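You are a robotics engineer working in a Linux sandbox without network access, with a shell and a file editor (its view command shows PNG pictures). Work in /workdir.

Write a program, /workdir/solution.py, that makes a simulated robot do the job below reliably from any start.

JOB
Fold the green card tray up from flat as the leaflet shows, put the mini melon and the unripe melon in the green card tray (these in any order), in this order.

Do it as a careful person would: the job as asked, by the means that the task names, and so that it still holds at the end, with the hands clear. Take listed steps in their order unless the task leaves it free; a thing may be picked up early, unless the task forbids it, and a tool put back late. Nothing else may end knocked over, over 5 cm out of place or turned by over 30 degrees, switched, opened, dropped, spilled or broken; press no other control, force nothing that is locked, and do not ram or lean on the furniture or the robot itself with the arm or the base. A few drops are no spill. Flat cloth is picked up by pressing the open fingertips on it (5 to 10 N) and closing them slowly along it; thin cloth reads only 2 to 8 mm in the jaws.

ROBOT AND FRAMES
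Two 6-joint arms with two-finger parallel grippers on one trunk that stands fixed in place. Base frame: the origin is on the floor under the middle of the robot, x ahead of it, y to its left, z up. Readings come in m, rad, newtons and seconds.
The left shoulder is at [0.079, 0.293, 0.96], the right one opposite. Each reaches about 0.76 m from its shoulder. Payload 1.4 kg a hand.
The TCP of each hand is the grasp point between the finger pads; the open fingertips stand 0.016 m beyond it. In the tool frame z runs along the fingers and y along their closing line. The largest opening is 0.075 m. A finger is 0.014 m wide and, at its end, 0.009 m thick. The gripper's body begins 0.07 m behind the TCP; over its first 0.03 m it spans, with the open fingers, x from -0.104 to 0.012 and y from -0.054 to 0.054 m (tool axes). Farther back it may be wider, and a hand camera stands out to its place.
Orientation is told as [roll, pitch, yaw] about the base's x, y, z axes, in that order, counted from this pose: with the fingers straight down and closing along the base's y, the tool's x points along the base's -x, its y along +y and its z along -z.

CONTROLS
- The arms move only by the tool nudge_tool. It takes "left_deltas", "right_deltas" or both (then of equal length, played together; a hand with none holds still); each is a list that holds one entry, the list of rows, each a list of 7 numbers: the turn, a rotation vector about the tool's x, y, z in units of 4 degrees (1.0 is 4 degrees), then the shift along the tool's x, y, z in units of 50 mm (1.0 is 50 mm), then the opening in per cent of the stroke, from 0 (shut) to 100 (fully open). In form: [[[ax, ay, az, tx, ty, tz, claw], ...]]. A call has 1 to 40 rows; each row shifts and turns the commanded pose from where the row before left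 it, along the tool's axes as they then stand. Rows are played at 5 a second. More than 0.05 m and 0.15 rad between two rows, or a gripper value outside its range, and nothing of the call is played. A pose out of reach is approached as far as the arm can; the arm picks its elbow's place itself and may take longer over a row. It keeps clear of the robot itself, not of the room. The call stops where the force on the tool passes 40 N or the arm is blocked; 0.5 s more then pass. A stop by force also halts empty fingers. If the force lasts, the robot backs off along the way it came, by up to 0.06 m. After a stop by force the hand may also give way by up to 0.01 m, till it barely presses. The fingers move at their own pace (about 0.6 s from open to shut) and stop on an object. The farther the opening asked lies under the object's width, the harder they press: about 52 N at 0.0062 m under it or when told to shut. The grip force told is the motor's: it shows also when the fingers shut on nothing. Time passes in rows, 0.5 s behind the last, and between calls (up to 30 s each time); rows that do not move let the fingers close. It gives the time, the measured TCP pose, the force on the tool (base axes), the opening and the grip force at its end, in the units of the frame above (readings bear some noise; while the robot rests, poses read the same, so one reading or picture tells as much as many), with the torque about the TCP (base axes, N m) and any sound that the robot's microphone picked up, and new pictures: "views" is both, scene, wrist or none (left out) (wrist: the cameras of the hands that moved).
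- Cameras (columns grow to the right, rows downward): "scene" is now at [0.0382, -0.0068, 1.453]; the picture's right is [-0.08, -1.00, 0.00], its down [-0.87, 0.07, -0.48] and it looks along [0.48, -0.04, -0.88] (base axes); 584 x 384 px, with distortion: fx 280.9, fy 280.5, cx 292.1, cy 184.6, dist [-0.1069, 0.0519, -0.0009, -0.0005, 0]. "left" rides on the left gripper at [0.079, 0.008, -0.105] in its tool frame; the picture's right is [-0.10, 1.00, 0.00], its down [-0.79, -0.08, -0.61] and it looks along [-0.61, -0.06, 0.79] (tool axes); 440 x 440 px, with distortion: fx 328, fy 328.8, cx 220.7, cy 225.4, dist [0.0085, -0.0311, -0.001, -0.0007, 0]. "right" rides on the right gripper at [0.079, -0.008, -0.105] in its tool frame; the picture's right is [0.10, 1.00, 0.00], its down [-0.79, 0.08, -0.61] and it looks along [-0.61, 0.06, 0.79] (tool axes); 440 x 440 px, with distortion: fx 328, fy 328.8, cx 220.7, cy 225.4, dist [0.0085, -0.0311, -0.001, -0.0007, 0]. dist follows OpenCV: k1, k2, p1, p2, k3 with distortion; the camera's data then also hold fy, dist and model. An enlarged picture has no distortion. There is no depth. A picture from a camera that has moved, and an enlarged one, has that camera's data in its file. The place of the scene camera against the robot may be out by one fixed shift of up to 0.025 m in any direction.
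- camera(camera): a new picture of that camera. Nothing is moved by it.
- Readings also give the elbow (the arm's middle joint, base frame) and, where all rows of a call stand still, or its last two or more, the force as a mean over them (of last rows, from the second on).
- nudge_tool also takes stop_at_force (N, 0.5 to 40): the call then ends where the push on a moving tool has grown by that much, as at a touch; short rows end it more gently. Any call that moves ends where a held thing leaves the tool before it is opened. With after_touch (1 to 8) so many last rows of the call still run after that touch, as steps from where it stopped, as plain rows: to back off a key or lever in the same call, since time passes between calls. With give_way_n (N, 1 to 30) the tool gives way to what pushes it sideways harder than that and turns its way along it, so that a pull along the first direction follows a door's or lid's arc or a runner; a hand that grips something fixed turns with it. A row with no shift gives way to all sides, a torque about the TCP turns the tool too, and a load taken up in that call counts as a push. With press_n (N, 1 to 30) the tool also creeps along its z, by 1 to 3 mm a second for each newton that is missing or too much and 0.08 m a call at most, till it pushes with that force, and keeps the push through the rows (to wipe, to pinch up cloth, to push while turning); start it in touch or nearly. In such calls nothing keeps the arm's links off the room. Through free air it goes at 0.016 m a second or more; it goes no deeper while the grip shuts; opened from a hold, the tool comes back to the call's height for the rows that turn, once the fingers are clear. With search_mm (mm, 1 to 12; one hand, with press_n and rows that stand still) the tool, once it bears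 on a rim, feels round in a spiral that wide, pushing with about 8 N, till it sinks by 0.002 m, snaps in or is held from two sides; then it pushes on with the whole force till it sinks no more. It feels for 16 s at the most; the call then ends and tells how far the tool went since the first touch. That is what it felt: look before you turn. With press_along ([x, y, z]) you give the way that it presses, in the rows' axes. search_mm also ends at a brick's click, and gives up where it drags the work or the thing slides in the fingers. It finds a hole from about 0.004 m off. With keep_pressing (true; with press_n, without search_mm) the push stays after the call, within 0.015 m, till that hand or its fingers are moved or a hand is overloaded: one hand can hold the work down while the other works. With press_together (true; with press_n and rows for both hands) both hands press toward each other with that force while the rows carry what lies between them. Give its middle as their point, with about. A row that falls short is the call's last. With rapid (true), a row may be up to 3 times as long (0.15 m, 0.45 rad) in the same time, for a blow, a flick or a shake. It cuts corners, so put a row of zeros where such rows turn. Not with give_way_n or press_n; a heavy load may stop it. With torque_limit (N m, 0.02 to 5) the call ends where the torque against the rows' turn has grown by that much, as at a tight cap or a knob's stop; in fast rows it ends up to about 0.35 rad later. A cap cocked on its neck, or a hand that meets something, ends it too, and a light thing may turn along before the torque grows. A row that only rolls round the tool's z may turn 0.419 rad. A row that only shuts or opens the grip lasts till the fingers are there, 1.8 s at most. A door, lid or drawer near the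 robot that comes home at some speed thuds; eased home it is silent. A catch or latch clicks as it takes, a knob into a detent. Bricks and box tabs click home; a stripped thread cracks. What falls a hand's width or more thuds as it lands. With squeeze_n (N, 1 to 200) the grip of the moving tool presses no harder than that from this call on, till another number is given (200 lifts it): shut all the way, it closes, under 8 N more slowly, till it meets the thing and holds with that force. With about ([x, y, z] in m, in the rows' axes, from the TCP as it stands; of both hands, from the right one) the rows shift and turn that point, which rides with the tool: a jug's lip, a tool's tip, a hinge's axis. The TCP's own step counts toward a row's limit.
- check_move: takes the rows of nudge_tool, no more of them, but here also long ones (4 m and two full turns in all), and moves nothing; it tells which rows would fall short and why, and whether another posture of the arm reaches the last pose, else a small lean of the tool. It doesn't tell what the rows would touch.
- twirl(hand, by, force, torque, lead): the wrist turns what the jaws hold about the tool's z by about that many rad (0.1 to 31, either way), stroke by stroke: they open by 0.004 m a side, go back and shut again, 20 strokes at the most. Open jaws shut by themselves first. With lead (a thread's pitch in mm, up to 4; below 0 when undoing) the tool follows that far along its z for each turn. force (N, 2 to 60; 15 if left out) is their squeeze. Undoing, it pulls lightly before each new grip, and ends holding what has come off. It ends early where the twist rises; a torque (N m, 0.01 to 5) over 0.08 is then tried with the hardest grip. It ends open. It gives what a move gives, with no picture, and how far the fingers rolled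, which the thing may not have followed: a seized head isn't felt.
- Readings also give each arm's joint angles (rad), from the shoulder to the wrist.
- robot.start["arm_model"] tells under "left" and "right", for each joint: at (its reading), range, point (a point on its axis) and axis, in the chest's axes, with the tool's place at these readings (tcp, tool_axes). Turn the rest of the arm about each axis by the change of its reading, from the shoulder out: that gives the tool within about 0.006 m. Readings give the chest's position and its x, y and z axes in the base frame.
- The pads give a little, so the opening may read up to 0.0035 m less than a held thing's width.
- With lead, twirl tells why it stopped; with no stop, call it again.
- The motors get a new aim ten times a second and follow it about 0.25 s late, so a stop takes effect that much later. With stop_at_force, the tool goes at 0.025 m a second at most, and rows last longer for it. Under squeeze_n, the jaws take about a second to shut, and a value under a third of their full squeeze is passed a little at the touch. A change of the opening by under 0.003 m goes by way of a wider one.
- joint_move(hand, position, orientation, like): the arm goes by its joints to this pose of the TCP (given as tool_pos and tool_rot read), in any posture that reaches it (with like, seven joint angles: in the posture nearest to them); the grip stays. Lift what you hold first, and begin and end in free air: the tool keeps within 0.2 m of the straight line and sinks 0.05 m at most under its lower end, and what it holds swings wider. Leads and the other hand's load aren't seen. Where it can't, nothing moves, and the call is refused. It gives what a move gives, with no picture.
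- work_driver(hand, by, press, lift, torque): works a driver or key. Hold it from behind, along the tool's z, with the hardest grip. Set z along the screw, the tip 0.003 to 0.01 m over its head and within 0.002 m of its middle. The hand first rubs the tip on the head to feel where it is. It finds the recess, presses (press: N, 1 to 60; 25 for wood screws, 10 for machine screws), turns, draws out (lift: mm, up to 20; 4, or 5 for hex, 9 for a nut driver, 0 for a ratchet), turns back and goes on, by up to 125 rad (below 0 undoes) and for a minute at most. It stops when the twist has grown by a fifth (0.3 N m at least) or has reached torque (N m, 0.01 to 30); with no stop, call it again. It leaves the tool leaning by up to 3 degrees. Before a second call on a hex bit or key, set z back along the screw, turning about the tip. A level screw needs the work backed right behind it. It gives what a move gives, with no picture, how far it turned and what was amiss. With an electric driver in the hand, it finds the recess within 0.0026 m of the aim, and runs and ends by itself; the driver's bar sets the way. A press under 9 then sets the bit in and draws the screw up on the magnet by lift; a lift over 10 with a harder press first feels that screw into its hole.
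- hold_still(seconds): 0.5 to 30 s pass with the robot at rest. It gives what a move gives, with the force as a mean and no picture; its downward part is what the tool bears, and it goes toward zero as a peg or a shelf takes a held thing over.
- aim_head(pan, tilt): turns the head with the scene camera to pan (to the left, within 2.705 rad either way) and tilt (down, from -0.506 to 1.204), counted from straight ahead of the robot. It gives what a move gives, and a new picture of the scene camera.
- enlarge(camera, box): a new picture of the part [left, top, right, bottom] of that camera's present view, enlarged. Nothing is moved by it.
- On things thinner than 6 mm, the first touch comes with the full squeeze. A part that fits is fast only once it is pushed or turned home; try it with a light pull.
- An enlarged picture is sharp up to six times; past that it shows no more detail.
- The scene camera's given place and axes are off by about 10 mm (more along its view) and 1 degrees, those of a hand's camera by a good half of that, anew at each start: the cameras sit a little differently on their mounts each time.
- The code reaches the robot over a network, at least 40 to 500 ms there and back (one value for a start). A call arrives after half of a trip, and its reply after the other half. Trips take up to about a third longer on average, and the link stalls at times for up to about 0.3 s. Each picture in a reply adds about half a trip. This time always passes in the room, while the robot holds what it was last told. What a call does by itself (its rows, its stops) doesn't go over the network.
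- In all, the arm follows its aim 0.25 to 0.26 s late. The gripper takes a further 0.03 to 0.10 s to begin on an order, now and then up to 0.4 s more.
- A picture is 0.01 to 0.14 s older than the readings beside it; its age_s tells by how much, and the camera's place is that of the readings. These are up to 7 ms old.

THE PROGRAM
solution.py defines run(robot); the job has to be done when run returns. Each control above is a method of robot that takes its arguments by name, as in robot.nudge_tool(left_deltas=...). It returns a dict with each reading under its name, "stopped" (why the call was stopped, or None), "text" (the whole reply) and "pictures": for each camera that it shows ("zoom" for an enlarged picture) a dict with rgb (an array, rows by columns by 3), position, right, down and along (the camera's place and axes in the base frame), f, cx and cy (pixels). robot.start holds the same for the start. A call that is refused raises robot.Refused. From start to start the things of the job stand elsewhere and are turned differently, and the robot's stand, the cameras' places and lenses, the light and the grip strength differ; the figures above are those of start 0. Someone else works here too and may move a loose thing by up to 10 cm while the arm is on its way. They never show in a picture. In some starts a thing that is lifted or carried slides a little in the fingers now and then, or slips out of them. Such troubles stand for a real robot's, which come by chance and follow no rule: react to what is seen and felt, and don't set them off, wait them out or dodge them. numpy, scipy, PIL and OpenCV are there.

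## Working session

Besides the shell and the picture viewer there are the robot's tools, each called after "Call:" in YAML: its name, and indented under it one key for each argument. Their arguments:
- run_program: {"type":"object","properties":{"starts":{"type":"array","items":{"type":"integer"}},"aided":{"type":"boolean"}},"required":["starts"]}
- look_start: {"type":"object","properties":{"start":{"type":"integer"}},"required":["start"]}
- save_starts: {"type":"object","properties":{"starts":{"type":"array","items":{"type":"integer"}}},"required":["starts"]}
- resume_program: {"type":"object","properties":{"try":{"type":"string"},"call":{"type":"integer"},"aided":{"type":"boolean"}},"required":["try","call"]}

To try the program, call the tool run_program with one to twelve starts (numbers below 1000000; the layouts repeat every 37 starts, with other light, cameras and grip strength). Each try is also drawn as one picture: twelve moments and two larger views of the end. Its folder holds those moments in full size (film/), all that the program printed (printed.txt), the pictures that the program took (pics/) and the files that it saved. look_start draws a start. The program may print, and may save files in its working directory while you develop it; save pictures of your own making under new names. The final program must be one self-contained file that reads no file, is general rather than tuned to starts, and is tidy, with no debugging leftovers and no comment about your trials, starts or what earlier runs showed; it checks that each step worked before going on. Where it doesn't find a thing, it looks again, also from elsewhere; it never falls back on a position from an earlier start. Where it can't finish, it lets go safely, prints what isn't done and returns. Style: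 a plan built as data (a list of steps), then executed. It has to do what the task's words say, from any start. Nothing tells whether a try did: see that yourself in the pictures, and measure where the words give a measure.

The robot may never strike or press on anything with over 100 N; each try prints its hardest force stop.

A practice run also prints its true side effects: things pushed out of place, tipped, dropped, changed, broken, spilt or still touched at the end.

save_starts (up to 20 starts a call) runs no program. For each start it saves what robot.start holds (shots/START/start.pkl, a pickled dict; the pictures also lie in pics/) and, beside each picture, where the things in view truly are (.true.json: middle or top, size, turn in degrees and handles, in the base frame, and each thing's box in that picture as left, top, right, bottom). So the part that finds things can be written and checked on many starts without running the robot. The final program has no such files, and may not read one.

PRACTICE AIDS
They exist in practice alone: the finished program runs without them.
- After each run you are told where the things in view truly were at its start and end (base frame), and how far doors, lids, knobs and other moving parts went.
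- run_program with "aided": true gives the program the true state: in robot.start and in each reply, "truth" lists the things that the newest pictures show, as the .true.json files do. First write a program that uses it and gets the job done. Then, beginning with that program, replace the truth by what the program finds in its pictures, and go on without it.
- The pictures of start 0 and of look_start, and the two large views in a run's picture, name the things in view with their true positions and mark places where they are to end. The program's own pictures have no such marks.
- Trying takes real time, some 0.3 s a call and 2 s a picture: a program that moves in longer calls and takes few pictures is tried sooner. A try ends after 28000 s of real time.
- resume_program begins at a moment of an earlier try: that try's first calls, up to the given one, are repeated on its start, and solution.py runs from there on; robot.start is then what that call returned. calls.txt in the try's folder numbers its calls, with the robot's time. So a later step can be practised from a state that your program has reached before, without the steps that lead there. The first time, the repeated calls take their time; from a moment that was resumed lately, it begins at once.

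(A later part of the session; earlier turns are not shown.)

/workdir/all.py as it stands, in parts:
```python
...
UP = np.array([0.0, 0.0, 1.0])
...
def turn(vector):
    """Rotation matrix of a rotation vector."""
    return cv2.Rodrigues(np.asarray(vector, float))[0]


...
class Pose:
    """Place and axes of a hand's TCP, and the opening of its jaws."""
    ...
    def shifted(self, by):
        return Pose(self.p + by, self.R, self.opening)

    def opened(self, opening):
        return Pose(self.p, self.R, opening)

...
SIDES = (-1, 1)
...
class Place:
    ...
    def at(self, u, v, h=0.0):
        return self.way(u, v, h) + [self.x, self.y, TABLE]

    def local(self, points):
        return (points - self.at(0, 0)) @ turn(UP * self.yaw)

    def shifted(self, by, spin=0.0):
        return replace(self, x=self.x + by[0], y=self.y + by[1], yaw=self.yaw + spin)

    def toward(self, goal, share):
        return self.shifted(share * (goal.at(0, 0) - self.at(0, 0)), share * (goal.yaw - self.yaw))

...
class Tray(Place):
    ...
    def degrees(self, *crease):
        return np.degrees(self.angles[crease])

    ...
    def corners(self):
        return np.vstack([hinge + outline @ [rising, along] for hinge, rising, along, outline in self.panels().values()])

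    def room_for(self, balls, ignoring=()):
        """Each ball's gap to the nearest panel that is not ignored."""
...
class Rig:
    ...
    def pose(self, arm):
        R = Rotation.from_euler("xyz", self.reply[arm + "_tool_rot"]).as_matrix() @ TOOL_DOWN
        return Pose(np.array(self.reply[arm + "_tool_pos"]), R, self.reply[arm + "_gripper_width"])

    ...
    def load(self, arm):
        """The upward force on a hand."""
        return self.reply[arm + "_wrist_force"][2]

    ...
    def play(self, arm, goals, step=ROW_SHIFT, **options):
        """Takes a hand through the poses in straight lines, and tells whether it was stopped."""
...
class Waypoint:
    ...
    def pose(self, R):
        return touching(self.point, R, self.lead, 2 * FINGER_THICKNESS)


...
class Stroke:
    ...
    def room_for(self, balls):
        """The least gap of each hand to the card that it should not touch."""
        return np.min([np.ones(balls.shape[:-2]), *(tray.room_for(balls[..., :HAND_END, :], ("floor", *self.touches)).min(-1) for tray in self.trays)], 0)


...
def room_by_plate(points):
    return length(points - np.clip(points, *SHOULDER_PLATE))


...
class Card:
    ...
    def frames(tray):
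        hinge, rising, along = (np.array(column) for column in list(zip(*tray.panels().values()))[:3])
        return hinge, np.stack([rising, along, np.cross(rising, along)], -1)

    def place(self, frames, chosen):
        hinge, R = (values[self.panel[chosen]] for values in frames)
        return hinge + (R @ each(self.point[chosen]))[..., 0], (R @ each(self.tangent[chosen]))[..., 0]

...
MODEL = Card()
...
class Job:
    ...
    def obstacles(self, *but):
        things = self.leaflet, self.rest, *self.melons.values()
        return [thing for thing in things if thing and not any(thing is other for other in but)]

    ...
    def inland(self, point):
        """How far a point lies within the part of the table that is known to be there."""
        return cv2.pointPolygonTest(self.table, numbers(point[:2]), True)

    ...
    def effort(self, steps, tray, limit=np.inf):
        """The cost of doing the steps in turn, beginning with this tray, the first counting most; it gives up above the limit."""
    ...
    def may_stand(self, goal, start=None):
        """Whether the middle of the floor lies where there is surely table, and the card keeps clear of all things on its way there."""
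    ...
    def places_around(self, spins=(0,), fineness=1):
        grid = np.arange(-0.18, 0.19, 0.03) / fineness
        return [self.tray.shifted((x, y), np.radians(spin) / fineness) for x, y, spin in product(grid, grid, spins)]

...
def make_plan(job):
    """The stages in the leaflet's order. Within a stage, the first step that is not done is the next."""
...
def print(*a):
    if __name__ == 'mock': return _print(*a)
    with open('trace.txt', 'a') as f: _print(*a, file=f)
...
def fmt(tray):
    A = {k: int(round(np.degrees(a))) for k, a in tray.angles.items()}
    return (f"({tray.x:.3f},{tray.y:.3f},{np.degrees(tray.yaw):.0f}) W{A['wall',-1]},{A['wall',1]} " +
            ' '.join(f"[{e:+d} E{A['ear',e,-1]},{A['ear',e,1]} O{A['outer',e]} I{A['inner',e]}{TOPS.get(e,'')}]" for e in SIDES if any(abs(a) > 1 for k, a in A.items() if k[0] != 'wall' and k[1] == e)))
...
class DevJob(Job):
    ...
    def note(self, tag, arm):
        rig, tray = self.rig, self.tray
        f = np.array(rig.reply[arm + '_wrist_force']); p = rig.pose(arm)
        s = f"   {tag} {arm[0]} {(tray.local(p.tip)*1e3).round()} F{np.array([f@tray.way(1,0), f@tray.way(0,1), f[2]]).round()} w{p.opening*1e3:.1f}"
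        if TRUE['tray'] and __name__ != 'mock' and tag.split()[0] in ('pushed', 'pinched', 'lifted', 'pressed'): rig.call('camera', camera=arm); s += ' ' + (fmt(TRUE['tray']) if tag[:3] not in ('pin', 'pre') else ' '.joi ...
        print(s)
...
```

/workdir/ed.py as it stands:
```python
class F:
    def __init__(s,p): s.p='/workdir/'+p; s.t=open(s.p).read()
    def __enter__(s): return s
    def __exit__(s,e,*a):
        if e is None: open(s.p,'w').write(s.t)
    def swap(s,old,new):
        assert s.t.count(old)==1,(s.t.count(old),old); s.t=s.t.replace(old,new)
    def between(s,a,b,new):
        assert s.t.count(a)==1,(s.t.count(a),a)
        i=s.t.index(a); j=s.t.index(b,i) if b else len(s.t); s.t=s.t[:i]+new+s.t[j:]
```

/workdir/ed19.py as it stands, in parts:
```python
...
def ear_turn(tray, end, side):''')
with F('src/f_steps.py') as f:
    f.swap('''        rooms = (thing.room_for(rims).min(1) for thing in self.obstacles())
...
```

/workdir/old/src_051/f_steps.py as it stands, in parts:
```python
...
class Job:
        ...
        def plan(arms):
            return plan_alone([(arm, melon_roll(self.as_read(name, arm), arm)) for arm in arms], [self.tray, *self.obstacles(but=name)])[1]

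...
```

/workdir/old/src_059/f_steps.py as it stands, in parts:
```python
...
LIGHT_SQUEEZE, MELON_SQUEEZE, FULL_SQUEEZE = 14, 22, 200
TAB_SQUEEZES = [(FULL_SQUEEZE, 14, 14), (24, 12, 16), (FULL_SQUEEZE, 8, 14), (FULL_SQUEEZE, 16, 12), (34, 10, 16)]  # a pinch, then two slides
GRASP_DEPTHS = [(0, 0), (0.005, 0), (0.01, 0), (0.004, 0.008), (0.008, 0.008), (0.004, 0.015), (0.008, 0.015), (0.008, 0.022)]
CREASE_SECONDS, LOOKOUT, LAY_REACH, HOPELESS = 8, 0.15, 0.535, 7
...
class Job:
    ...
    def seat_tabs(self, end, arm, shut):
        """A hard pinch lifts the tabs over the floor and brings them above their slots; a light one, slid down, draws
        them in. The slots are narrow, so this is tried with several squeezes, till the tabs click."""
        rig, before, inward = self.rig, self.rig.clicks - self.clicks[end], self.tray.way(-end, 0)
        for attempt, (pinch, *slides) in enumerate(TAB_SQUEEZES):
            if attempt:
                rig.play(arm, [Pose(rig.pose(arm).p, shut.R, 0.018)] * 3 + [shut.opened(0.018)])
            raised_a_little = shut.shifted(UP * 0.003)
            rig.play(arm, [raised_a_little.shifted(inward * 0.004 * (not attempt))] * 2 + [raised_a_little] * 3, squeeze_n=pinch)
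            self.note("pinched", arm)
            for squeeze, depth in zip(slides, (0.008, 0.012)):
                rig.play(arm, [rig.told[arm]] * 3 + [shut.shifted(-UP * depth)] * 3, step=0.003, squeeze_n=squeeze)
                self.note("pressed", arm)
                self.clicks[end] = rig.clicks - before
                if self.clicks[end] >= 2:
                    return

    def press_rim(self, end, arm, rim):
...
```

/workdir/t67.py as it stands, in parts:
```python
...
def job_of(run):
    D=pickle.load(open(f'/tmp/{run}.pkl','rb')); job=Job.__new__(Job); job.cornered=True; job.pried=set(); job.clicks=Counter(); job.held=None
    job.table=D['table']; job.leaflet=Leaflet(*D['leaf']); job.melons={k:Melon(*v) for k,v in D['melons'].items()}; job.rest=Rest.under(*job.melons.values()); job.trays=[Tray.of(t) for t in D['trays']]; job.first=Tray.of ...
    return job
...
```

```bash
cd /workdir; cat src/b_tray.py src/c_rig.py; cat t67.py; cat t65.py
```

```text
# ------------------------------------------------------------------ the tray
# Tray axes: u along its length, v across, h up. A side is -1 or +1 along u (an end) or v (a long wall).

CARD = 0.003
SIDES = (-1, 1)
HALF_LENGTH, HALF_WIDTH, EAR_HINGE = 0.1233, 0.069, 0.120
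WALL, OUTER, STRIP, INNER = 0.0634, 0.063, 0.0068, 0.0595
EAR_OUTLINE = np.array([(0, 0.0025), (0.062, 0.0025), (0.062, 0.047), (0.039, 0.059), (0, 0.0617)])
KEPT_SHARE = 0.6  # of the angle to which a crease is held for a while
CREASES = ([("wall", s) for s in SIDES] + [("ear", e, s) for e in SIDES for s in SIDES]
           + [(name, e) for name in ("outer", "inner") for e in SIDES])


def rectangle(depth, half_width):
    return np.array([(0, -half_width), (depth, -half_width), (depth, half_width), (0, half_width)])


@dataclass
class Place:
    """Where a thing lies on the table, and the direction of its length."""
    x: float
    y: float
    yaw: float

    def way(self, u, v, h=0.0):
        c, s = np.cos(self.yaw), np.sin(self.yaw)
        return np.array([c * u - s * v, s * u + c * v, h])

    def at(self, u, v, h=0.0):
        return self.way(u, v, h) + [self.x, self.y, TABLE]

    def local(self, points):
        return (points - self.at(0, 0)) @ turn(UP * self.yaw)

    def shifted(self, by, spin=0.0):
        return replace(self, x=self.x + by[0], y=self.y + by[1], yaw=self.yaw + spin)

    def toward(self, goal, share):
        return self.shifted(share * (goal.at(0, 0) - self.at(0, 0)), share * (goal.yaw - self.yaw))

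    def distance_to(self, other):
        """About how far its corners lie from the other's."""
        return np.hypot(self.x - other.x, self.y - other.y) + 0.12 * abs(self.yaw - other.yaw)


@dataclass
class Tray(Place):
    """The tray, with the angle of each crease; "inner" is the sum of an end wall's two top creases."""
    angles: dict = field(default_factory=lambda: dict.fromkeys(CREASES, 0.0))

    @classmethod
    def of(cls, numbers):
        return cls(*numbers[:3], dict(zip(CREASES, numbers[3:])))

    def numbers(self):
        return np.array([self.x, self.y, self.yaw, *(self.angles[crease] for crease in CREASES)])

    def folded(self, changes):
        return replace(self, angles={**self.angles, **changes})

    def degrees(self, *crease):
        return np.degrees(self.angles[crease])

    def closed(self, end):
        return self.degrees("outer", end) > 78 and self.degrees("inner", end) > 160

    def loose_creases(self):
        """The creases that have been bent and that no closed end locks."""
        open_ends = [end for end in SIDES if not self.closed(end)]
        creases = [("wall", side) for side in SIDES if len(open_ends) == 2] + [("ear", end, side) for end in open_ends for side in SIDES]
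        flaps = [(name, end) for end in open_ends for name in ("outer", "inner") if self.degrees("outer", end) > 12]
        return [crease for crease in creases if abs(self.degrees(*crease)) > 8] + flaps

    def panels(self):
        """For each panel: a point on its hinge, the way away from the hinge, the way along it, and its outline."""
        found = {"floor": (self.at(-HALF_LENGTH, 0, CARD / 2), self.way(1, 0), self.way(0, 1),
                           rectangle(2 * HALF_LENGTH, HALF_WIDTH))}
        for s in SIDES:
            angle = self.angles["wall", s]
            rising, inward = self.way(0, s * np.cos(angle), np.sin(angle)), self.way(0, -s * np.sin(angle), np.cos(angle))
            hinge = self.at(0, s * HALF_WIDTH, CARD / 2)
            found["wall", s] = hinge, rising, self.way(1, 0), rectangle(WALL, EAR_HINGE)
            for e in SIDES:
                angle = self.angles["ear", e, s]
                found["ear", e, s] = (hinge + self.way(e * EAR_HINGE, 0),
                                      self.way(e, 0) * np.cos(angle) + inward * np.sin(angle), rising, EAR_OUTLINE)
        for e in SIDES:
            hinge, angle = self.at(e * HALF_LENGTH, 0, CARD / 2), self.angles["outer", e]
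            for name, depth, half in (("outer", OUTER, 0.0705), ("strip", STRIP, 0.0645), ("inner", INNER, 0.0645)):
                rising = self.way(e * np.cos(angle), 0, np.sin(angle))
                found[name, e] = hinge, rising, self.way(0, 1), rectangle(depth, half)
                hinge, angle = hinge + depth * rising, angle + self.angles["inner", e] / 2
        return found

    def corners(self):
        return np.vstack([hinge + outline @ [rising, along] for hinge, rising, along, outline in self.panels().values()])

    def room_for(self, balls, ignoring=()):
        """Each ball's gap to the nearest panel that is not ignored."""
        gaps = []
        for name, (hinge, rising, along, outline) in self.panels().items():
            if name not in ignoring:
                local = (balls[..., :3] - hinge) @ np.column_stack([rising, along, np.cross(rising, along)])
                gaps.append(length(local - np.clip(local, [*outline.min(0), 0], [*outline.max(0), 0])))
        return np.min(gaps, 0) - balls[..., 3] - CARD / 2


PLACE_FOR_WALLS, PLACE_FOR_ENDS = Tray(0.41, 0.08, np.radians(-55)), Tray(0.42, 0.03, np.radians(-80))  # where the arms work best


# ------------------------------------------------------------------ the robot

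ROW_SHIFT, ROW_TURN, ROWS_A_CALL = 0.045, 0.135, 40


def numbers(values):
    return [float(value) for value in values]


class Rig:
    """The robot, its newest readings, and the pose that each hand was last told."""

    def __init__(self, robot):
        self.robot, self.reply, self.clicks = robot, robot.start, 0
        self.told = {arm: self.pose(arm) for arm in ARMS}
        self.unsure = set(ARMS)

    def pose(self, arm):
        R = Rotation.from_euler("xyz", self.reply[arm + "_tool_rot"]).as_matrix() @ TOOL_DOWN
        return Pose(np.array(self.reply[arm + "_tool_pos"]), R, self.reply[arm + "_gripper_width"])

    def joints(self, arm):
        return np.delete(self.reply[arm + "_joint angles"], 2)

    def load(self, arm):
        """The upward force on a hand."""
        return self.reply[arm + "_wrist_force"][2]

    def balls(self, arm):
        return arm_balls(arm, self.joints(arm), self.pose(arm).opening)

    def all_balls(self):
        return np.vstack([self.balls(arm) for arm in ARMS])

    def call(self, control, **arguments):
        try:
            self.reply = {**self.reply, "stopped": None, "heard": "", **getattr(self.robot, control)(**arguments)}
        except self.robot.Refused as refusal:
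            raise StepFailed(f"{control} was refused: {refusal}") from None
        self.clicks += str(self.reply["heard"]).count("click")
        return self.reply

    def play(self, arm, goals, step=ROW_SHIFT, **options):
        """Takes a hand through the poses in straight lines, and tells whether it was stopped."""
        poses = [self.told[arm]]
        for goal in goals:
            start = poses[-1]
            shift, spin = goal.p - start.p, turn_vector(start.R.T @ goal.R)
            count = int(np.ceil(max(np.linalg.norm(shift) / step, np.linalg.norm(spin) / ROW_TURN, 1)))
            poses += [Pose(start.p + t * shift, start.R @ turn(t * spin), start.opening + t * (goal.opening - start.opening))
                      for t in np.arange(1, count + 1) / count]
        rows = [numbers([*turn_vector(a.R.T @ b.R) / np.radians(4), *a.R.T @ (b.p - a.p) / 0.05,
                         np.clip(100 * b.opening / FULL_OPENING, 0, 100)]) for a, b in zip(poses, poses[1:])]
        for first in range(0, len(rows), ROWS_A_CALL):
            if self.call("nudge_tool", **{arm + "_deltas": [rows[first:first + ROWS_A_CALL]]}, **options)["stopped"]:
                self.told[arm] = self.pose(arm).opened(poses[min(first + ROWS_A_CALL, len(rows))].opening)
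                self.unsure.update(ARMS)
                return True
        self.told[arm] = poses[-1]
        return False

    def move(self, arm, goals, step=ROW_SHIFT, **options):
        """The same, for a way on which nothing should stop the hand."""
        if self.play(arm, goals, step, **options):
            raise StepFailed(f"the {arm} hand was stopped: {self.reply['stopped']}")

    def arrives(self, arm, goal, within):
        """Whether a hand is so near its goal; one that is not is given a moment more."""
        if length(self.pose(arm).p - goal.p) > within:
            self.wait(1)
        return length(self.pose(arm).p - goal.p) <= within

    def astray(self, arm):
        """Whether a hand in free air is off its aim, as after rows that the robot left out."""
        pose, told = self.pose(arm), self.told[arm]
        return length(pose.p - told.p) > 0.008 or length(turn_vector(pose.R.T @ told.R)) > 0.05

    def resettle(self, arm):
        """After a stop or a press the robot's own aim for the hand is not known; this sets it anew, in free air."""
        if arm in self.unsure or self.astray(arm):
            self.told[arm] = pose = self.pose(arm).opened(self.told[arm].opening)
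            with suppress(StepFailed):
                self.call("joint_move", hand=arm, position=numbers(pose.p), like=self.reply[arm + "_joint angles"],
                          orientation=numbers(Rotation.from_matrix(pose.R @ TOOL_DOWN).as_euler("xyz")))
                self.unsure.discard(arm)

    def touch_down(self, arm, pose, above):
        """Lowers a hand toward a pose and on, till it bears on something; gives the height of the touch, if any."""
        self.move(arm, [pose.shifted(UP * above)], step=0.01)
        free = min(self.load(arm), 2.5)
        for depth in np.arange(0.008 - above, 0.016, 0.005):
            self.move(arm, [pose.shifted(-UP * depth)], step=0.005)
            if self.load(arm) > free + 4:
                return self.pose(arm).p[2] + 0.25 * (self.pose(arm).p[2] - self.told[arm].p[2] - 0.0015)
        return None

    def bear_down(self, arm, force):
        """A hand that touches presses straight down, by stages so as not to overshoot, and keeps on till it is moved."""
        for stage in (*np.arange(max(self.load(arm), 0) + 9, force - 3, 8), force):
            self.play(arm, [self.told[arm]] * 5, press_n=float(stage), keep_pressing=True, press_along=numbers(-self.told[arm].R[2]))
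            self.told[arm] = self.pose(arm).opened(self.told[arm].opening)
        self.unsure.add(arm)

    def wait(self, seconds):
        self.call("hold_still", seconds=seconds)


from vlib import *
def job_of(run):
    D=pickle.load(open(f'/tmp/{run}.pkl','rb')); job=Job.__new__(Job); job.cornered=True; job.pried=set(); job.clicks=Counter(); job.held=None
    job.table=D['table']; job.leaflet=Leaflet(*D['leaf']); job.melons={k:Melon(*v) for k,v in D['melons'].items()}; job.rest=Rest.under(*job.melons.values()); job.trays=[Tray.of(t) for t in D['trays']]; job.first=Tray.of(D['first']); job.tray=job.trays[-1]
    return job
if __name__=='__main__':
    job=job_of(sys.argv[1]); plan=make_plan(job); step=plan[0][1][6]; print(step.name,fmt(job.tray))
    rim=np.pad(MODEL.place(MODEL.frames(job.tray),slice(None,None,5))[0],((0,0),(0,1))); print([(type(o).__name__,round(o.room_for(rim).min(),3)) for o in job.obstacles()])
    places=sorted(job.places_around(range(-70,71,10)),key=lambda p:p.distance_to(PLACE_FOR_WALLS)+.5*p.distance_to(job.tray))
    ok=[p for p in places if job.may_stand(p)]; print(len(ok))
    for p in ok[:120:4]: print(fmt(p)[:19],round(job.effort([step],p)**.5,1),end='; ')
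from vlib import *
run=sys.argv[1]; L=log_of(run); calls={it[1]:it for it in L if it[0]=='call'}
plays={a:Play(a) for a in ARMS}
for it in L:
    if it[0]=='sight' and it[11]>.78:
        for a,e in zip(it[4],it[10][1:]):
            n=next(k for k in range(it[1],it[2]+1) if calls[k][3].get('camera')==a); plays[a].learn(np.delete(calls[n][4][a+'_joint angles'],2),e)
leaf=Leaflet(np.array([.481,.307,TABLE]),heading(np.radians(41)))
tray=Tray(.39,.055,np.radians(-86),{c:(np.pi if c[0]=='inner' else np.pi/2) for c in CREASES})
m=Melon(np.array([.777,.085,.772]),np.radians(151)); way=np.array([-.48,-.87,0])

p=plan_alone([('left',melon_roll(m.shifted([-.01,0,0]),'left',way,.002))],[tray])[1]
q=joints_for('left',p.pose(3)); print('parked',(plays['left'].error(PARKED['left'])*1e3).round(),'target',(plays['left'].error(q)*1e3).round())
class Lax:
    def __init__(s,t,by): s.t,s.by=t,by
    def room_for(s,b): return s.t.room_for(b)+s.by
for e in (plays['left'].error(PARKED['left'])[:3],plays['left'].error(q)[:3]):
 for lax in (0,.01,.02,1):
  M=m.shifted(-e); obs=[Ground(M.centre[2]-.031),tray,Lax(leaf,lax)]
  print(lax,'roll',*[f"{plan_alone([('left',melon_roll(M,'left',way,o))],obs)[0]:.1f}" for o in (.02,.008,.002,-.004,-.01,-.016)],end=' grasp ')
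  for M2 in (M,M.shifted(way*.034),M.shifted(way*.068)):
    print(*[f"{plan_alone([('left',melon_grasp(M2,'left',s,b))],obs)[0]:.1f}" for s,b in GRASP_DEPTHS[-3:]+[(.012,.022),(.008,.028)]],end=' | ')
  print()
```

```bash
cd /workdir; python3 - <<'E'
from ed import F
with F('src/f_steps.py') as f:
    f.swap('''TAB_SQUEEZES = [(FULL_SQUEEZE, 14, 14), (24, 12, 16), (FULL_SQUEEZE, 8, 14), (FULL_SQUEEZE, 16, 12), (34, 10, 16)]  # a pinch, then two slides''',
'''TAB_SQUEEZES, TAB_DEPTHS, TAB_FORCE = (14, 8, 5, 11, 8, 6), (0.008, 0.013, 0.018), 22''')
    f.swap('''        for attempt, (pinch, *slides) in enumerate(TAB_SQUEEZES):
            if attempt:
                rig.play(arm, [Pose(rig.pose(arm).p, shut.R, 0.018)] * 3 + [shut.opened(0.018)])
            raised_a_little = shut.shifted(UP * 0.003)
            rig.play(arm, [raised_a_little.shifted(inward * 0.004 * (not attempt))] * 2 + [raised_a_little] * 3, squeeze_n=pinch)
            self.note("pinched", arm)
            for squeeze, depth in zip(slides, (0.008, 0.012)):
                rig.play(arm, [rig.told[arm]] * 3 + [shut.shifted(-UP * depth)] * 3, step=0.003, squeeze_n=squeeze)
                self.note("pressed", arm)
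                self.clicks[end] = rig.clicks - before
                if self.clicks[end] >= 2:
                    return
''','''        higher = shut.shifted(UP * 0.003)
        for attempt, squeeze in enumerate(TAB_SQUEEZES):
            rig.play(arm, [higher.shifted(inward * 0.004 * (not attempt))] * 2 + [higher] * 3, squeeze_n=FULL_SQUEEZE)
            self.note("pinched", arm)
            for depth in TAB_DEPTHS:
                stopped = rig.play(arm, [rig.told[arm]] * 3 + [shut.shifted(-UP * depth)] * 3, step=0.003, squeeze_n=squeeze)
                self.note("pressed", arm)
                self.clicks[end] = rig.clicks - before
                if self.clicks[end] >= 2:
                    return
                if stopped or rig.load(arm) > TAB_FORCE:
                    break
            rig.play(arm, [Pose(rig.pose(arm).p, shut.R, 0.018)] * 3 + [shut.opened(0.018)] * 2)
''')
    f.swap('''(0.008, 0.015), (0.008, 0.022)]''','''(0.008, 0.015), (0.008, 0.022), (0.012, 0.022)]''')
E
python3 tr.py 059 309 | head -90; python3 t67.py 059_start309
```

```text
--- 309
survey (.307,.146,-58) W0,-2 share .92 None scene [1 13 -17 -13 -15 3] mounts {'l': [-1.0, -4.0, -2.0], 'r': [6.0, -1.0, -5.0]}; melons m [.557 -.157 .771] u [.563 -.058 .772]; leaflet [.419 .278] 41 False
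#23 29s lift far W; hold [44 -15] l at [81 129 -5] z(.00,.10) x180; at edge 6 dz 1 True l [84 132 1] F[-2 4 5] w.1; lifted l [85 114 42] F[4 9 -0] w.1; SEE l (.307,.144,-58) W1,12 ; MOVED blank has no room for this step l [86 152 147] F[1 0 -1] w.1
#44 98s half raise far W, to gain room; hold [44 -14] l at [72 126 -4] z(-.00,-.23) x180; pushed l [69 68 51] F[4 9 3] w.0; SEE l (.308,.145,-58) W2,45 [-1 E0,2] [+1 E2,1]
#56 drag to (.368,.205,-58) W; SEE l (.361,.201,-46) W1,46 [-1 E0,2] s.82W
#74 drag to (.368,.205,-58) W
#74 drag to (.368,.205,-58) W
#74 158s lift near W; hold [44 -2] r at [69 -131 2] z(-.13,-.10) x179; at edge 4 dz 3 True r [71 -136 7] F[-0 -1 -2] w.0; lifted r [71 -113 55] F[1 -9 1] w.0; SEE r (.360,.201,-46) W22,46 [-1 E0,4 O1 I-3] [+1 E1,1 O2 I-1]
#97 drag to (.390,.231,-46) W; SEE l (.379,.225,-46) W22,46 [-1 E0,4 O1 I-3] [+1 E1,1] s.80W
#113 217s fold near W; hold [-45 23] r at [58 -128 10] z(-.19,.23) x-177; pushed r [60 -53 55] F[-0 -11 1] w.0; pushed -2 r [56 -34 31] F[4 -7 17] w.0; SEE r (.379,.228,-46) W87,47 [-1 E-20,5 O0 I-4] [+1 E-19,1 O2 I-2]
#137 260s fold far W; !! arms cannot reach that part of tray; SEE l (.380,.226,-46) W87,50 [-1 E-20,7 O0 I-3] [+1 E-19,2] s.76W
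#149 303s fold far W; !! arms cannot reach that part of tray; SEE l (.380,.225,-46) W87,50 [-1 E-20,8] [+1 E-19,2] s.76W
#156 339s fold far W; !! arms cannot reach that part of tray; SEE l (.380,.226,-46) W87,50 [-1 E-20,8] [+1 E-19,2] s.76W
#163 374s fold far W; !! arms cannot reach that part of tray; SEE l (.380,.226,-46) W87,50 [-1 E-20,8] [+1 E-19,2] s.76W; Stopped: could not fold far W Not done: raise Ws; turn ears in; close right end; close left end; bring tray within reach; put melons in tray.
fold the far long wall (0.380,0.226,-46) W87,50 [-1 E-20,8 O-1 I-1] [+1 E-19,2 O0 I-2]
[('Leaflet', np.float64(-0.014)), ('Rest', np.float64(0.02)), ('Melon', np.float64(0.14)), ('Melon', np.float64(0.053))]
1
(0.380,0.226,-46) W 7.0; 
```

```bash
cd /workdir; ls runs/059* | head -30; ls runs | tail -14
```

```text
runs/059_start300:
calls.txt
film
film.png
log00.pkl
log01.pkl
log02.pkl
pics
printed.txt
solution.py
trace.txt

runs/059_start301:
calls.txt
film
film.png
log00.pkl
log01.pkl
log02.pkl
pics
printed.txt
solution.py
trace.txt

runs/059_start302:
calls.txt
film
film.png
log00.pkl
log01.pkl
058_start216
058_start218
059_start300
059_start301
059_start302
059_start303
059_start304
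059_start305
059_start306
059_start307
059_start308
059_start309
059_start310
059_start311
```

View /workdir/runs/059_start309/film.png

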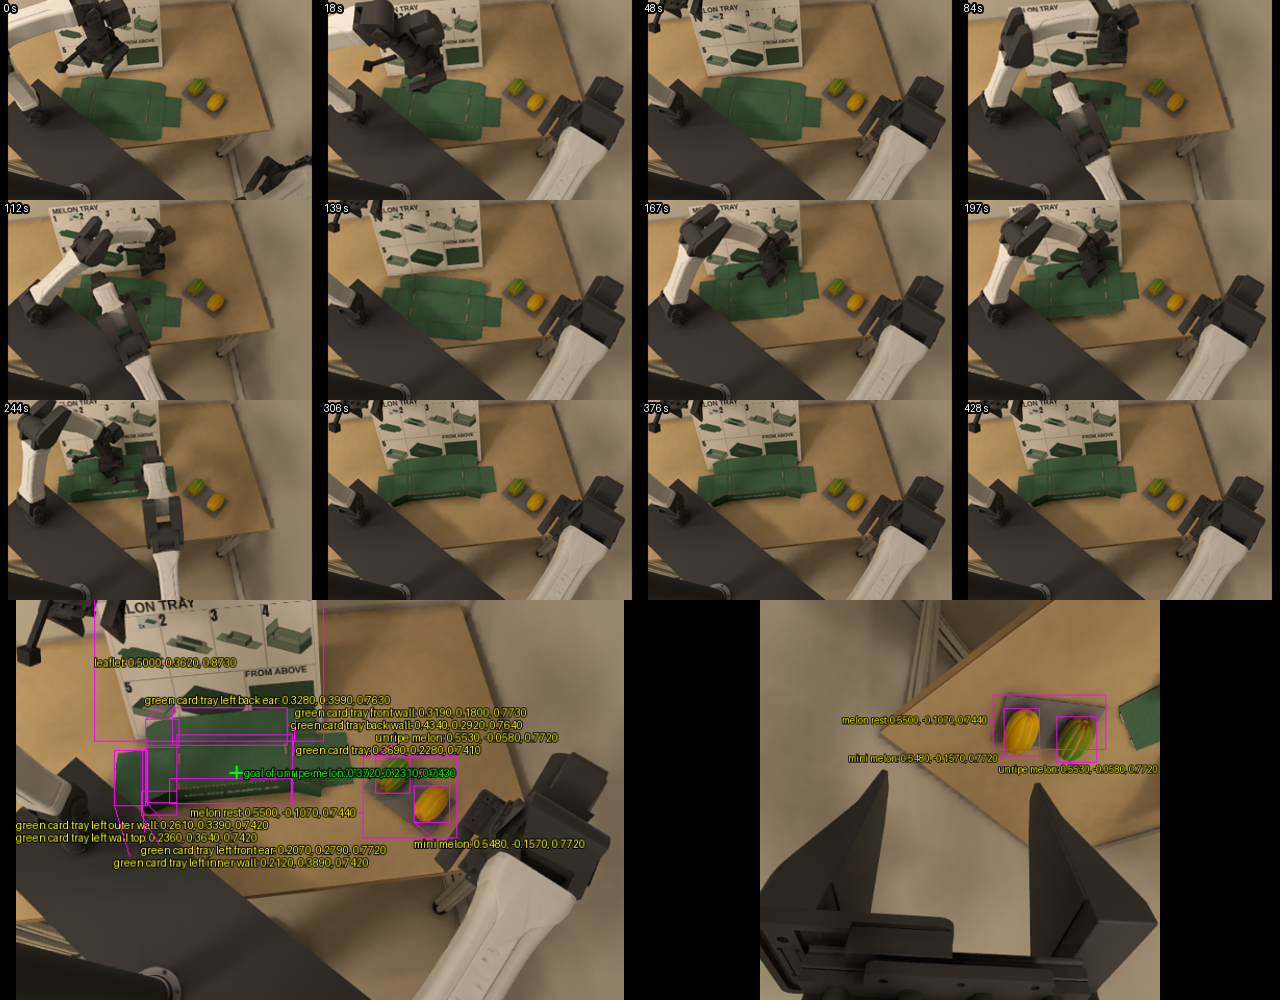

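```bash
cd /workdir; cat > t68.py <<'E'
from t67 import *
job=job_of(sys.argv[1]); plan=make_plan(job); step=plan[0][1][6]
T=job.tray; print(fmt(T))
rim = T.local(MODEL.place(MODEL.frames(T), slice(None, None, 5))[0])
def rooms(goal):
    places = [T.toward(goal, share) for share in np.linspace(0, 1, 6)]
    rims = np.pad([place.at(0, 0) + rim @ turn(UP * place.yaw).T for place in places], ((0, 0), (0, 0), (0, 1)))
    return [o.room_for(rims).min(1) for o in job.obstacles()]
out=[]
for f in (1,2.5):
  for p in job.places_around(range(-70,71,10),f):
    inl=min(job.inland(p.at(e*.1,s*.03)) for e in SIDES for s in SIDES); pl=room_by_plate(p.corners()).min()
    if inl<-.02 or pl<.012: continue
    r=rooms(p)
    if r[0].min()<-.025 or r[1].min()<0.0: continue
    out.append((f,p,inl,pl,r[0].min(),r[0][-1],r[1].min()))
print(len(out))
out.sort(key=lambda o:-o[5])
for f,p,*x in out[:40]: print(f,fmt(p)[:17],np.round(x,3),round(job.effort([step],p)**.5,1),job.may_stand(p))
E
python3 t68.py 059_start309
```

```text
(0.380,0.226,-46) W87,50 [-1 E-20,8 O-1 I-1] [+1 E-19,2 O0 I-2]
151
1 (0.290,0.046,-96) [-0.008  0.019 -0.014  0.024  0.004] 4.6 False
2.5 (0.356,0.178,-54) [ 0.158  0.014 -0.014  0.023  0.002] 7.0 False
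1 (0.320,0.106,-76) [ 0.076  0.025 -0.014  0.019  0.001] 3.9 False
2.5 (0.356,0.190,-54) [ 0.158  0.014 -0.014  0.017  0.01 ] 7.0 False
2.5 (0.368,0.190,-50) [ 0.167  0.02  -0.014  0.016  0.002] 7.0 False
2.5 (0.356,0.178,-58) [ 0.163  0.021 -0.014  0.014  0.003] 7.0 False
2.5 (0.368,0.190,-46) [ 0.162  0.016 -0.014  0.012  0.001] 7.0 False
2.5 (0.356,0.202,-54) [ 0.157  0.014 -0.014  0.01   0.016] 7.0 False
1 (0.290,0.106,-86) [ 0.043  0.023 -0.014  0.01   0.007] 5.5 False
2.5 (0.368,0.190,-54) [ 0.17   0.026 -0.014  0.009  0.005] 7.0 False
2.5 (0.368,0.202,-50) [ 0.166  0.02  -0.014  0.009  0.009] 7.0 False
2.5 (0.380,0.190,-50) [ 0.179  0.032 -0.014  0.008  0.   ] 7.0 False
2.5 (0.332,0.166,-66) [ 0.14   0.013 -0.014  0.007  0.007] 7.0 False
2.5 (0.356,0.190,-58) [ 0.162  0.021 -0.014  0.007  0.007] 7.0 False
2.5 (0.344,0.178,-62) [ 0.156  0.016 -0.014  0.006  0.007] 7.0 False
2.5 (0.368,0.202,-46) [ 0.162  0.016 -0.014  0.006  0.007] 7.0 False
1 (0.290,0.076,-96) [ 0.014  0.019 -0.014  0.004  0.009] 4.9 False
2.5 (0.356,0.214,-54) [ 0.156  0.014 -0.014  0.004  0.017] 7.0 False
2.5 (0.368,0.202,-54) [ 0.169  0.026 -0.014  0.003  0.011] 7.0 False
2.5 (0.368,0.214,-50) [ 0.165  0.02  -0.014  0.003  0.014] 7.0 False
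2.5 (0.380,0.202,-50) [ 0.178  0.032 -0.014  0.002  0.003] 7.0 False
2.5 (0.344,0.190,-62) [ 0.155  0.016 -0.014  0.001  0.009] 7.0 False
2.5 (0.332,0.154,-70) [ 0.126  0.022 -0.014 -0.     0.005] 5.4 False
2.5 (0.332,0.178,-66) [ 0.149  0.013 -0.014 -0.001  0.01 ] 7.0 False
2.5 (0.368,0.214,-46) [ 0.161  0.016 -0.014 -0.001  0.015] 7.0 False
1 (0.320,0.136,-76) [ 0.097  0.025 -0.014 -0.001  0.002] 4.6 False
2.5 (0.356,0.202,-58) [ 0.161  0.021 -0.014 -0.001  0.015] 7.0 False
2.5 (0.380,0.202,-46) [ 0.174  0.028 -0.014 -0.002  0.005] 7.0 False
2.5 (0.344,0.166,-66) [ 0.149  0.025 -0.014 -0.002  0.   ] 7.0 False
2.5 (0.368,0.190,-58) [ 0.174  0.033 -0.014 -0.002  0.005] 7.0 False
2.5 (0.356,0.226,-54) [ 0.152  0.014 -0.014 -0.002  0.019] 7.0 False
2.5 (0.368,0.214,-54) [ 0.168  0.026 -0.014 -0.003  0.016] 7.0 False
2.5 (0.368,0.226,-50) [ 0.161  0.02  -0.014 -0.004  0.018] 7.0 True
2.5 (0.332,0.190,-66) [ 0.148  0.013 -0.014 -0.004  0.016] 7.0 False
2.5 (0.380,0.202,-54) [ 0.181  0.038 -0.014 -0.004  0.004] 7.0 False
2.5 (0.380,0.214,-50) [ 0.177  0.032 -0.014 -0.004  0.01 ] 7.0 False
2.5 (0.356,0.214,-58) [ 0.159  0.021 -0.014 -0.005  0.019] 7.0 True
2.5 (0.320,0.154,-74) [ 0.112  0.02  -0.014 -0.006  0.009] 6.1 False
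2.5 (0.344,0.202,-62) [ 0.154  0.016 -0.014 -0.006  0.015] 7.0 False
2.5 (0.368,0.226,-46) [ 0.16   0.016 -0.014 -0.007  0.019] 7.0 False
```

```bash
cd /workdir; python3 tr.py 058 198 | head -16 | cut -c1-260; cat > t69.py <<'E'
from t67 import *
job=job_of(sys.argv[1]); plan=make_plan(job); S=plan[0][1]
for i,t in enumerate(job.trays): print(i,fmt(t))
T=[t for t in job.trays if 15<t.degrees('wall',-1)<40][0]; job.tray=T; print(fmt(T), job.effort([S[4]],T)**.5)
rim = T.local(MODEL.place(MODEL.frames(T), slice(None, None, 5))[0])
for dy in np.arange(-.024,.04,.012):
  row=[]
  for dx in np.arange(-.012,.04,.012):
    p=T.shifted((dx,dy)); r=np.pad(p.at(0,0)+rim@turn(UP*p.yaw).T,((0,0),(0,1)))
    row.append(f"{job.effort([S[4]],p)**.5:.1f}({job.leaflet.room_for(r).min()*1e3:3.0f},{job.rest.room_for(r).min()*1e3:3.0f})")
  print(f'{T.y+dy:.3f}',*row)
E
python3 t69.py 059_start309 | tail -8
```

```text
--- 198
survey (.307,.145,-57) W0,-1 share .92 11mm scene [1 2 -21 -13 -4 -2] mounts {'l': [-5.0, -5.0, 1.0], 'r': [-4.0, -2.0, 8.0]}; melons m [.558 -.156 .771] off [10 1 -1] 1 u [.563 -.057 .772] off [10 1 -0] 0; leaflet [.43 .267] 41 [-.019 .003]
#23 30s lift far W; hold [45 -14] l at [52 130 -4] z(-.13,.10) x-179; at edge 3 dz 1 True l [54 136 2] F[2 6 5] w.0; lifted l [55 117 42] F[2 9 -2] w.0 (.298,.147,-58) W0,36 ; SEE l (.306,.145,-57) W2,12 ; MOVED blank has no room for this step l [66 162 163] F
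#44 110s half raise far W, to gain room; hold [45 -13] l at [72 127 -3] z(.00,-.23) x-180; pushed l [70 69 51] F[5 8 2] w.0 (.298,.147,-58) W0,90 ; SEE l (.306,.145,-57) W2,45
#57 drag to (.366,.205,-57) W; SEE l (.359,.201,-47) W2,46 [-1 E1,1] [+1 E2,1] s.82W off 9mm
#74 drag to (.366,.205,-57) W
#74 drag to (.366,.205,-57) W
#74 168s lift near W; hold [45 11] r at [69 -132 4] z(-.13,-.10) x179; at edge 4 dz 2 True r [71 -136 6] F[2 -9 -0] w.0; lifted r [72 -115 53] F[1 -13 2] w.0 (.351,.203,-47) W50,45 ; SEE r (.358,.202,-47) W21,46 [-1 E1,2] [+1 E0,2]
#99 drag to (.388,.202,-47) W; SEE l (.373,.196,-46) W21,46 [-1 E1,2] [+1 E1,2] s.73W off 9mm
#115 228s fold near W; hold [2 22] r at [59 -128 9] z(-.19,.23) x-177; pushed r [62 -54 54] F[-1 -10 1] w.0 (.364,.198,-46) W116,44 ; pushed -2 r [58 -34 30] F[5 -8 19] w.0 (.364,.198,-46) W150,44 [-1 E-37,1] [+1 E-36,0]; SEE r (.372,.200,-46) W88,47 [-1 E-21,
#144 273s fold far W; !! arms cannot reach that part of tray; SEE l (.373,.195,-46) W88,47 [-1 E-20,8] [+1 E-20,0] s.76W off 10mm E-++7
#156 300s fold far W; !! arms cannot reach that part of tray; SEE l (.374,.196,-46) W88,47 [-1 E-20,8] [+1 E-20,-1] s.72W off 11mm E-++7
#163 drag to (.314,.136,-76) W; aim l W++4 E-++7; SEE l (.313,.149,-73) W88,46 [-1 E-22,8] [+1 E-19,0] s.93W off 9mm E-++7
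#177 drag to (.314,.136,-76) W; aim l E-++7; SEE l (.313,.141,-73) W88,46 [-1 E-22,8] [+1 E-19,0 O2 I-1(t-0)] s.93W off 9mm E-++7
#190 377s fold far W; aim r E-++5; aim l E-++5; hold [84 -28] l at [-36 112 21] z(.20,.05) x-119; pushed l [-42 37 35] F[0 3 3] w.0 (.300,.143,-71) W89,124 [-1 E-21,1] [+1 E-18,0]; pushed -5 l [-42 27 24] F[-4 5 20] w.0 (.299,.143,-71) W89,144 [-1 E-21,-17] [+
#221 drag to (.368,-.008,-80) ; SEE l (.377,-.004,-79) W87,88 [-1 E-22,-13] [+1 E-19,-14] s.89W off 9mm
18 (0.380,0.226,-46) W87,50 [-1 E-20,8 O-1 I-1] [+1 E-19,2 O0 I-2]
(0.360,0.201,-46) W22,46 [-1 E0,4 O1 I-3] [+1 E1,1 O2 I-1] 7.0
0.177 7.0( 28,  7) 7.0( 20,  1) 7.0( 13, -2) 3.1(  6, -2) 3.6( -1, -2)
0.189 7.0( 21, 11) 7.0( 14,  8) 7.0(  7, -1) 3.8( -1, -0) 4.0( -8, -2)
0.201 7.0( 15, 21) 7.0(  8, 10) 7.0(  0,  5) 4.1( -7,  3) 4.3(-14, -2)
0.213 7.0(  9, 22) 7.0(  1, 17) 7.0( -6, 15) 4.3(-13,  7) 4.6(-21,  7)
0.225 7.0(  2, 30) 7.0( -5, 26) 7.0(-12, 18) 4.6(-20, 19) 5.2(-27, 19)
0.237 7.0( -4, 37) 7.0(-12, 31) 7.0(-19, 30) 5.2(-26, 31) 7.0(-33, 31)
```

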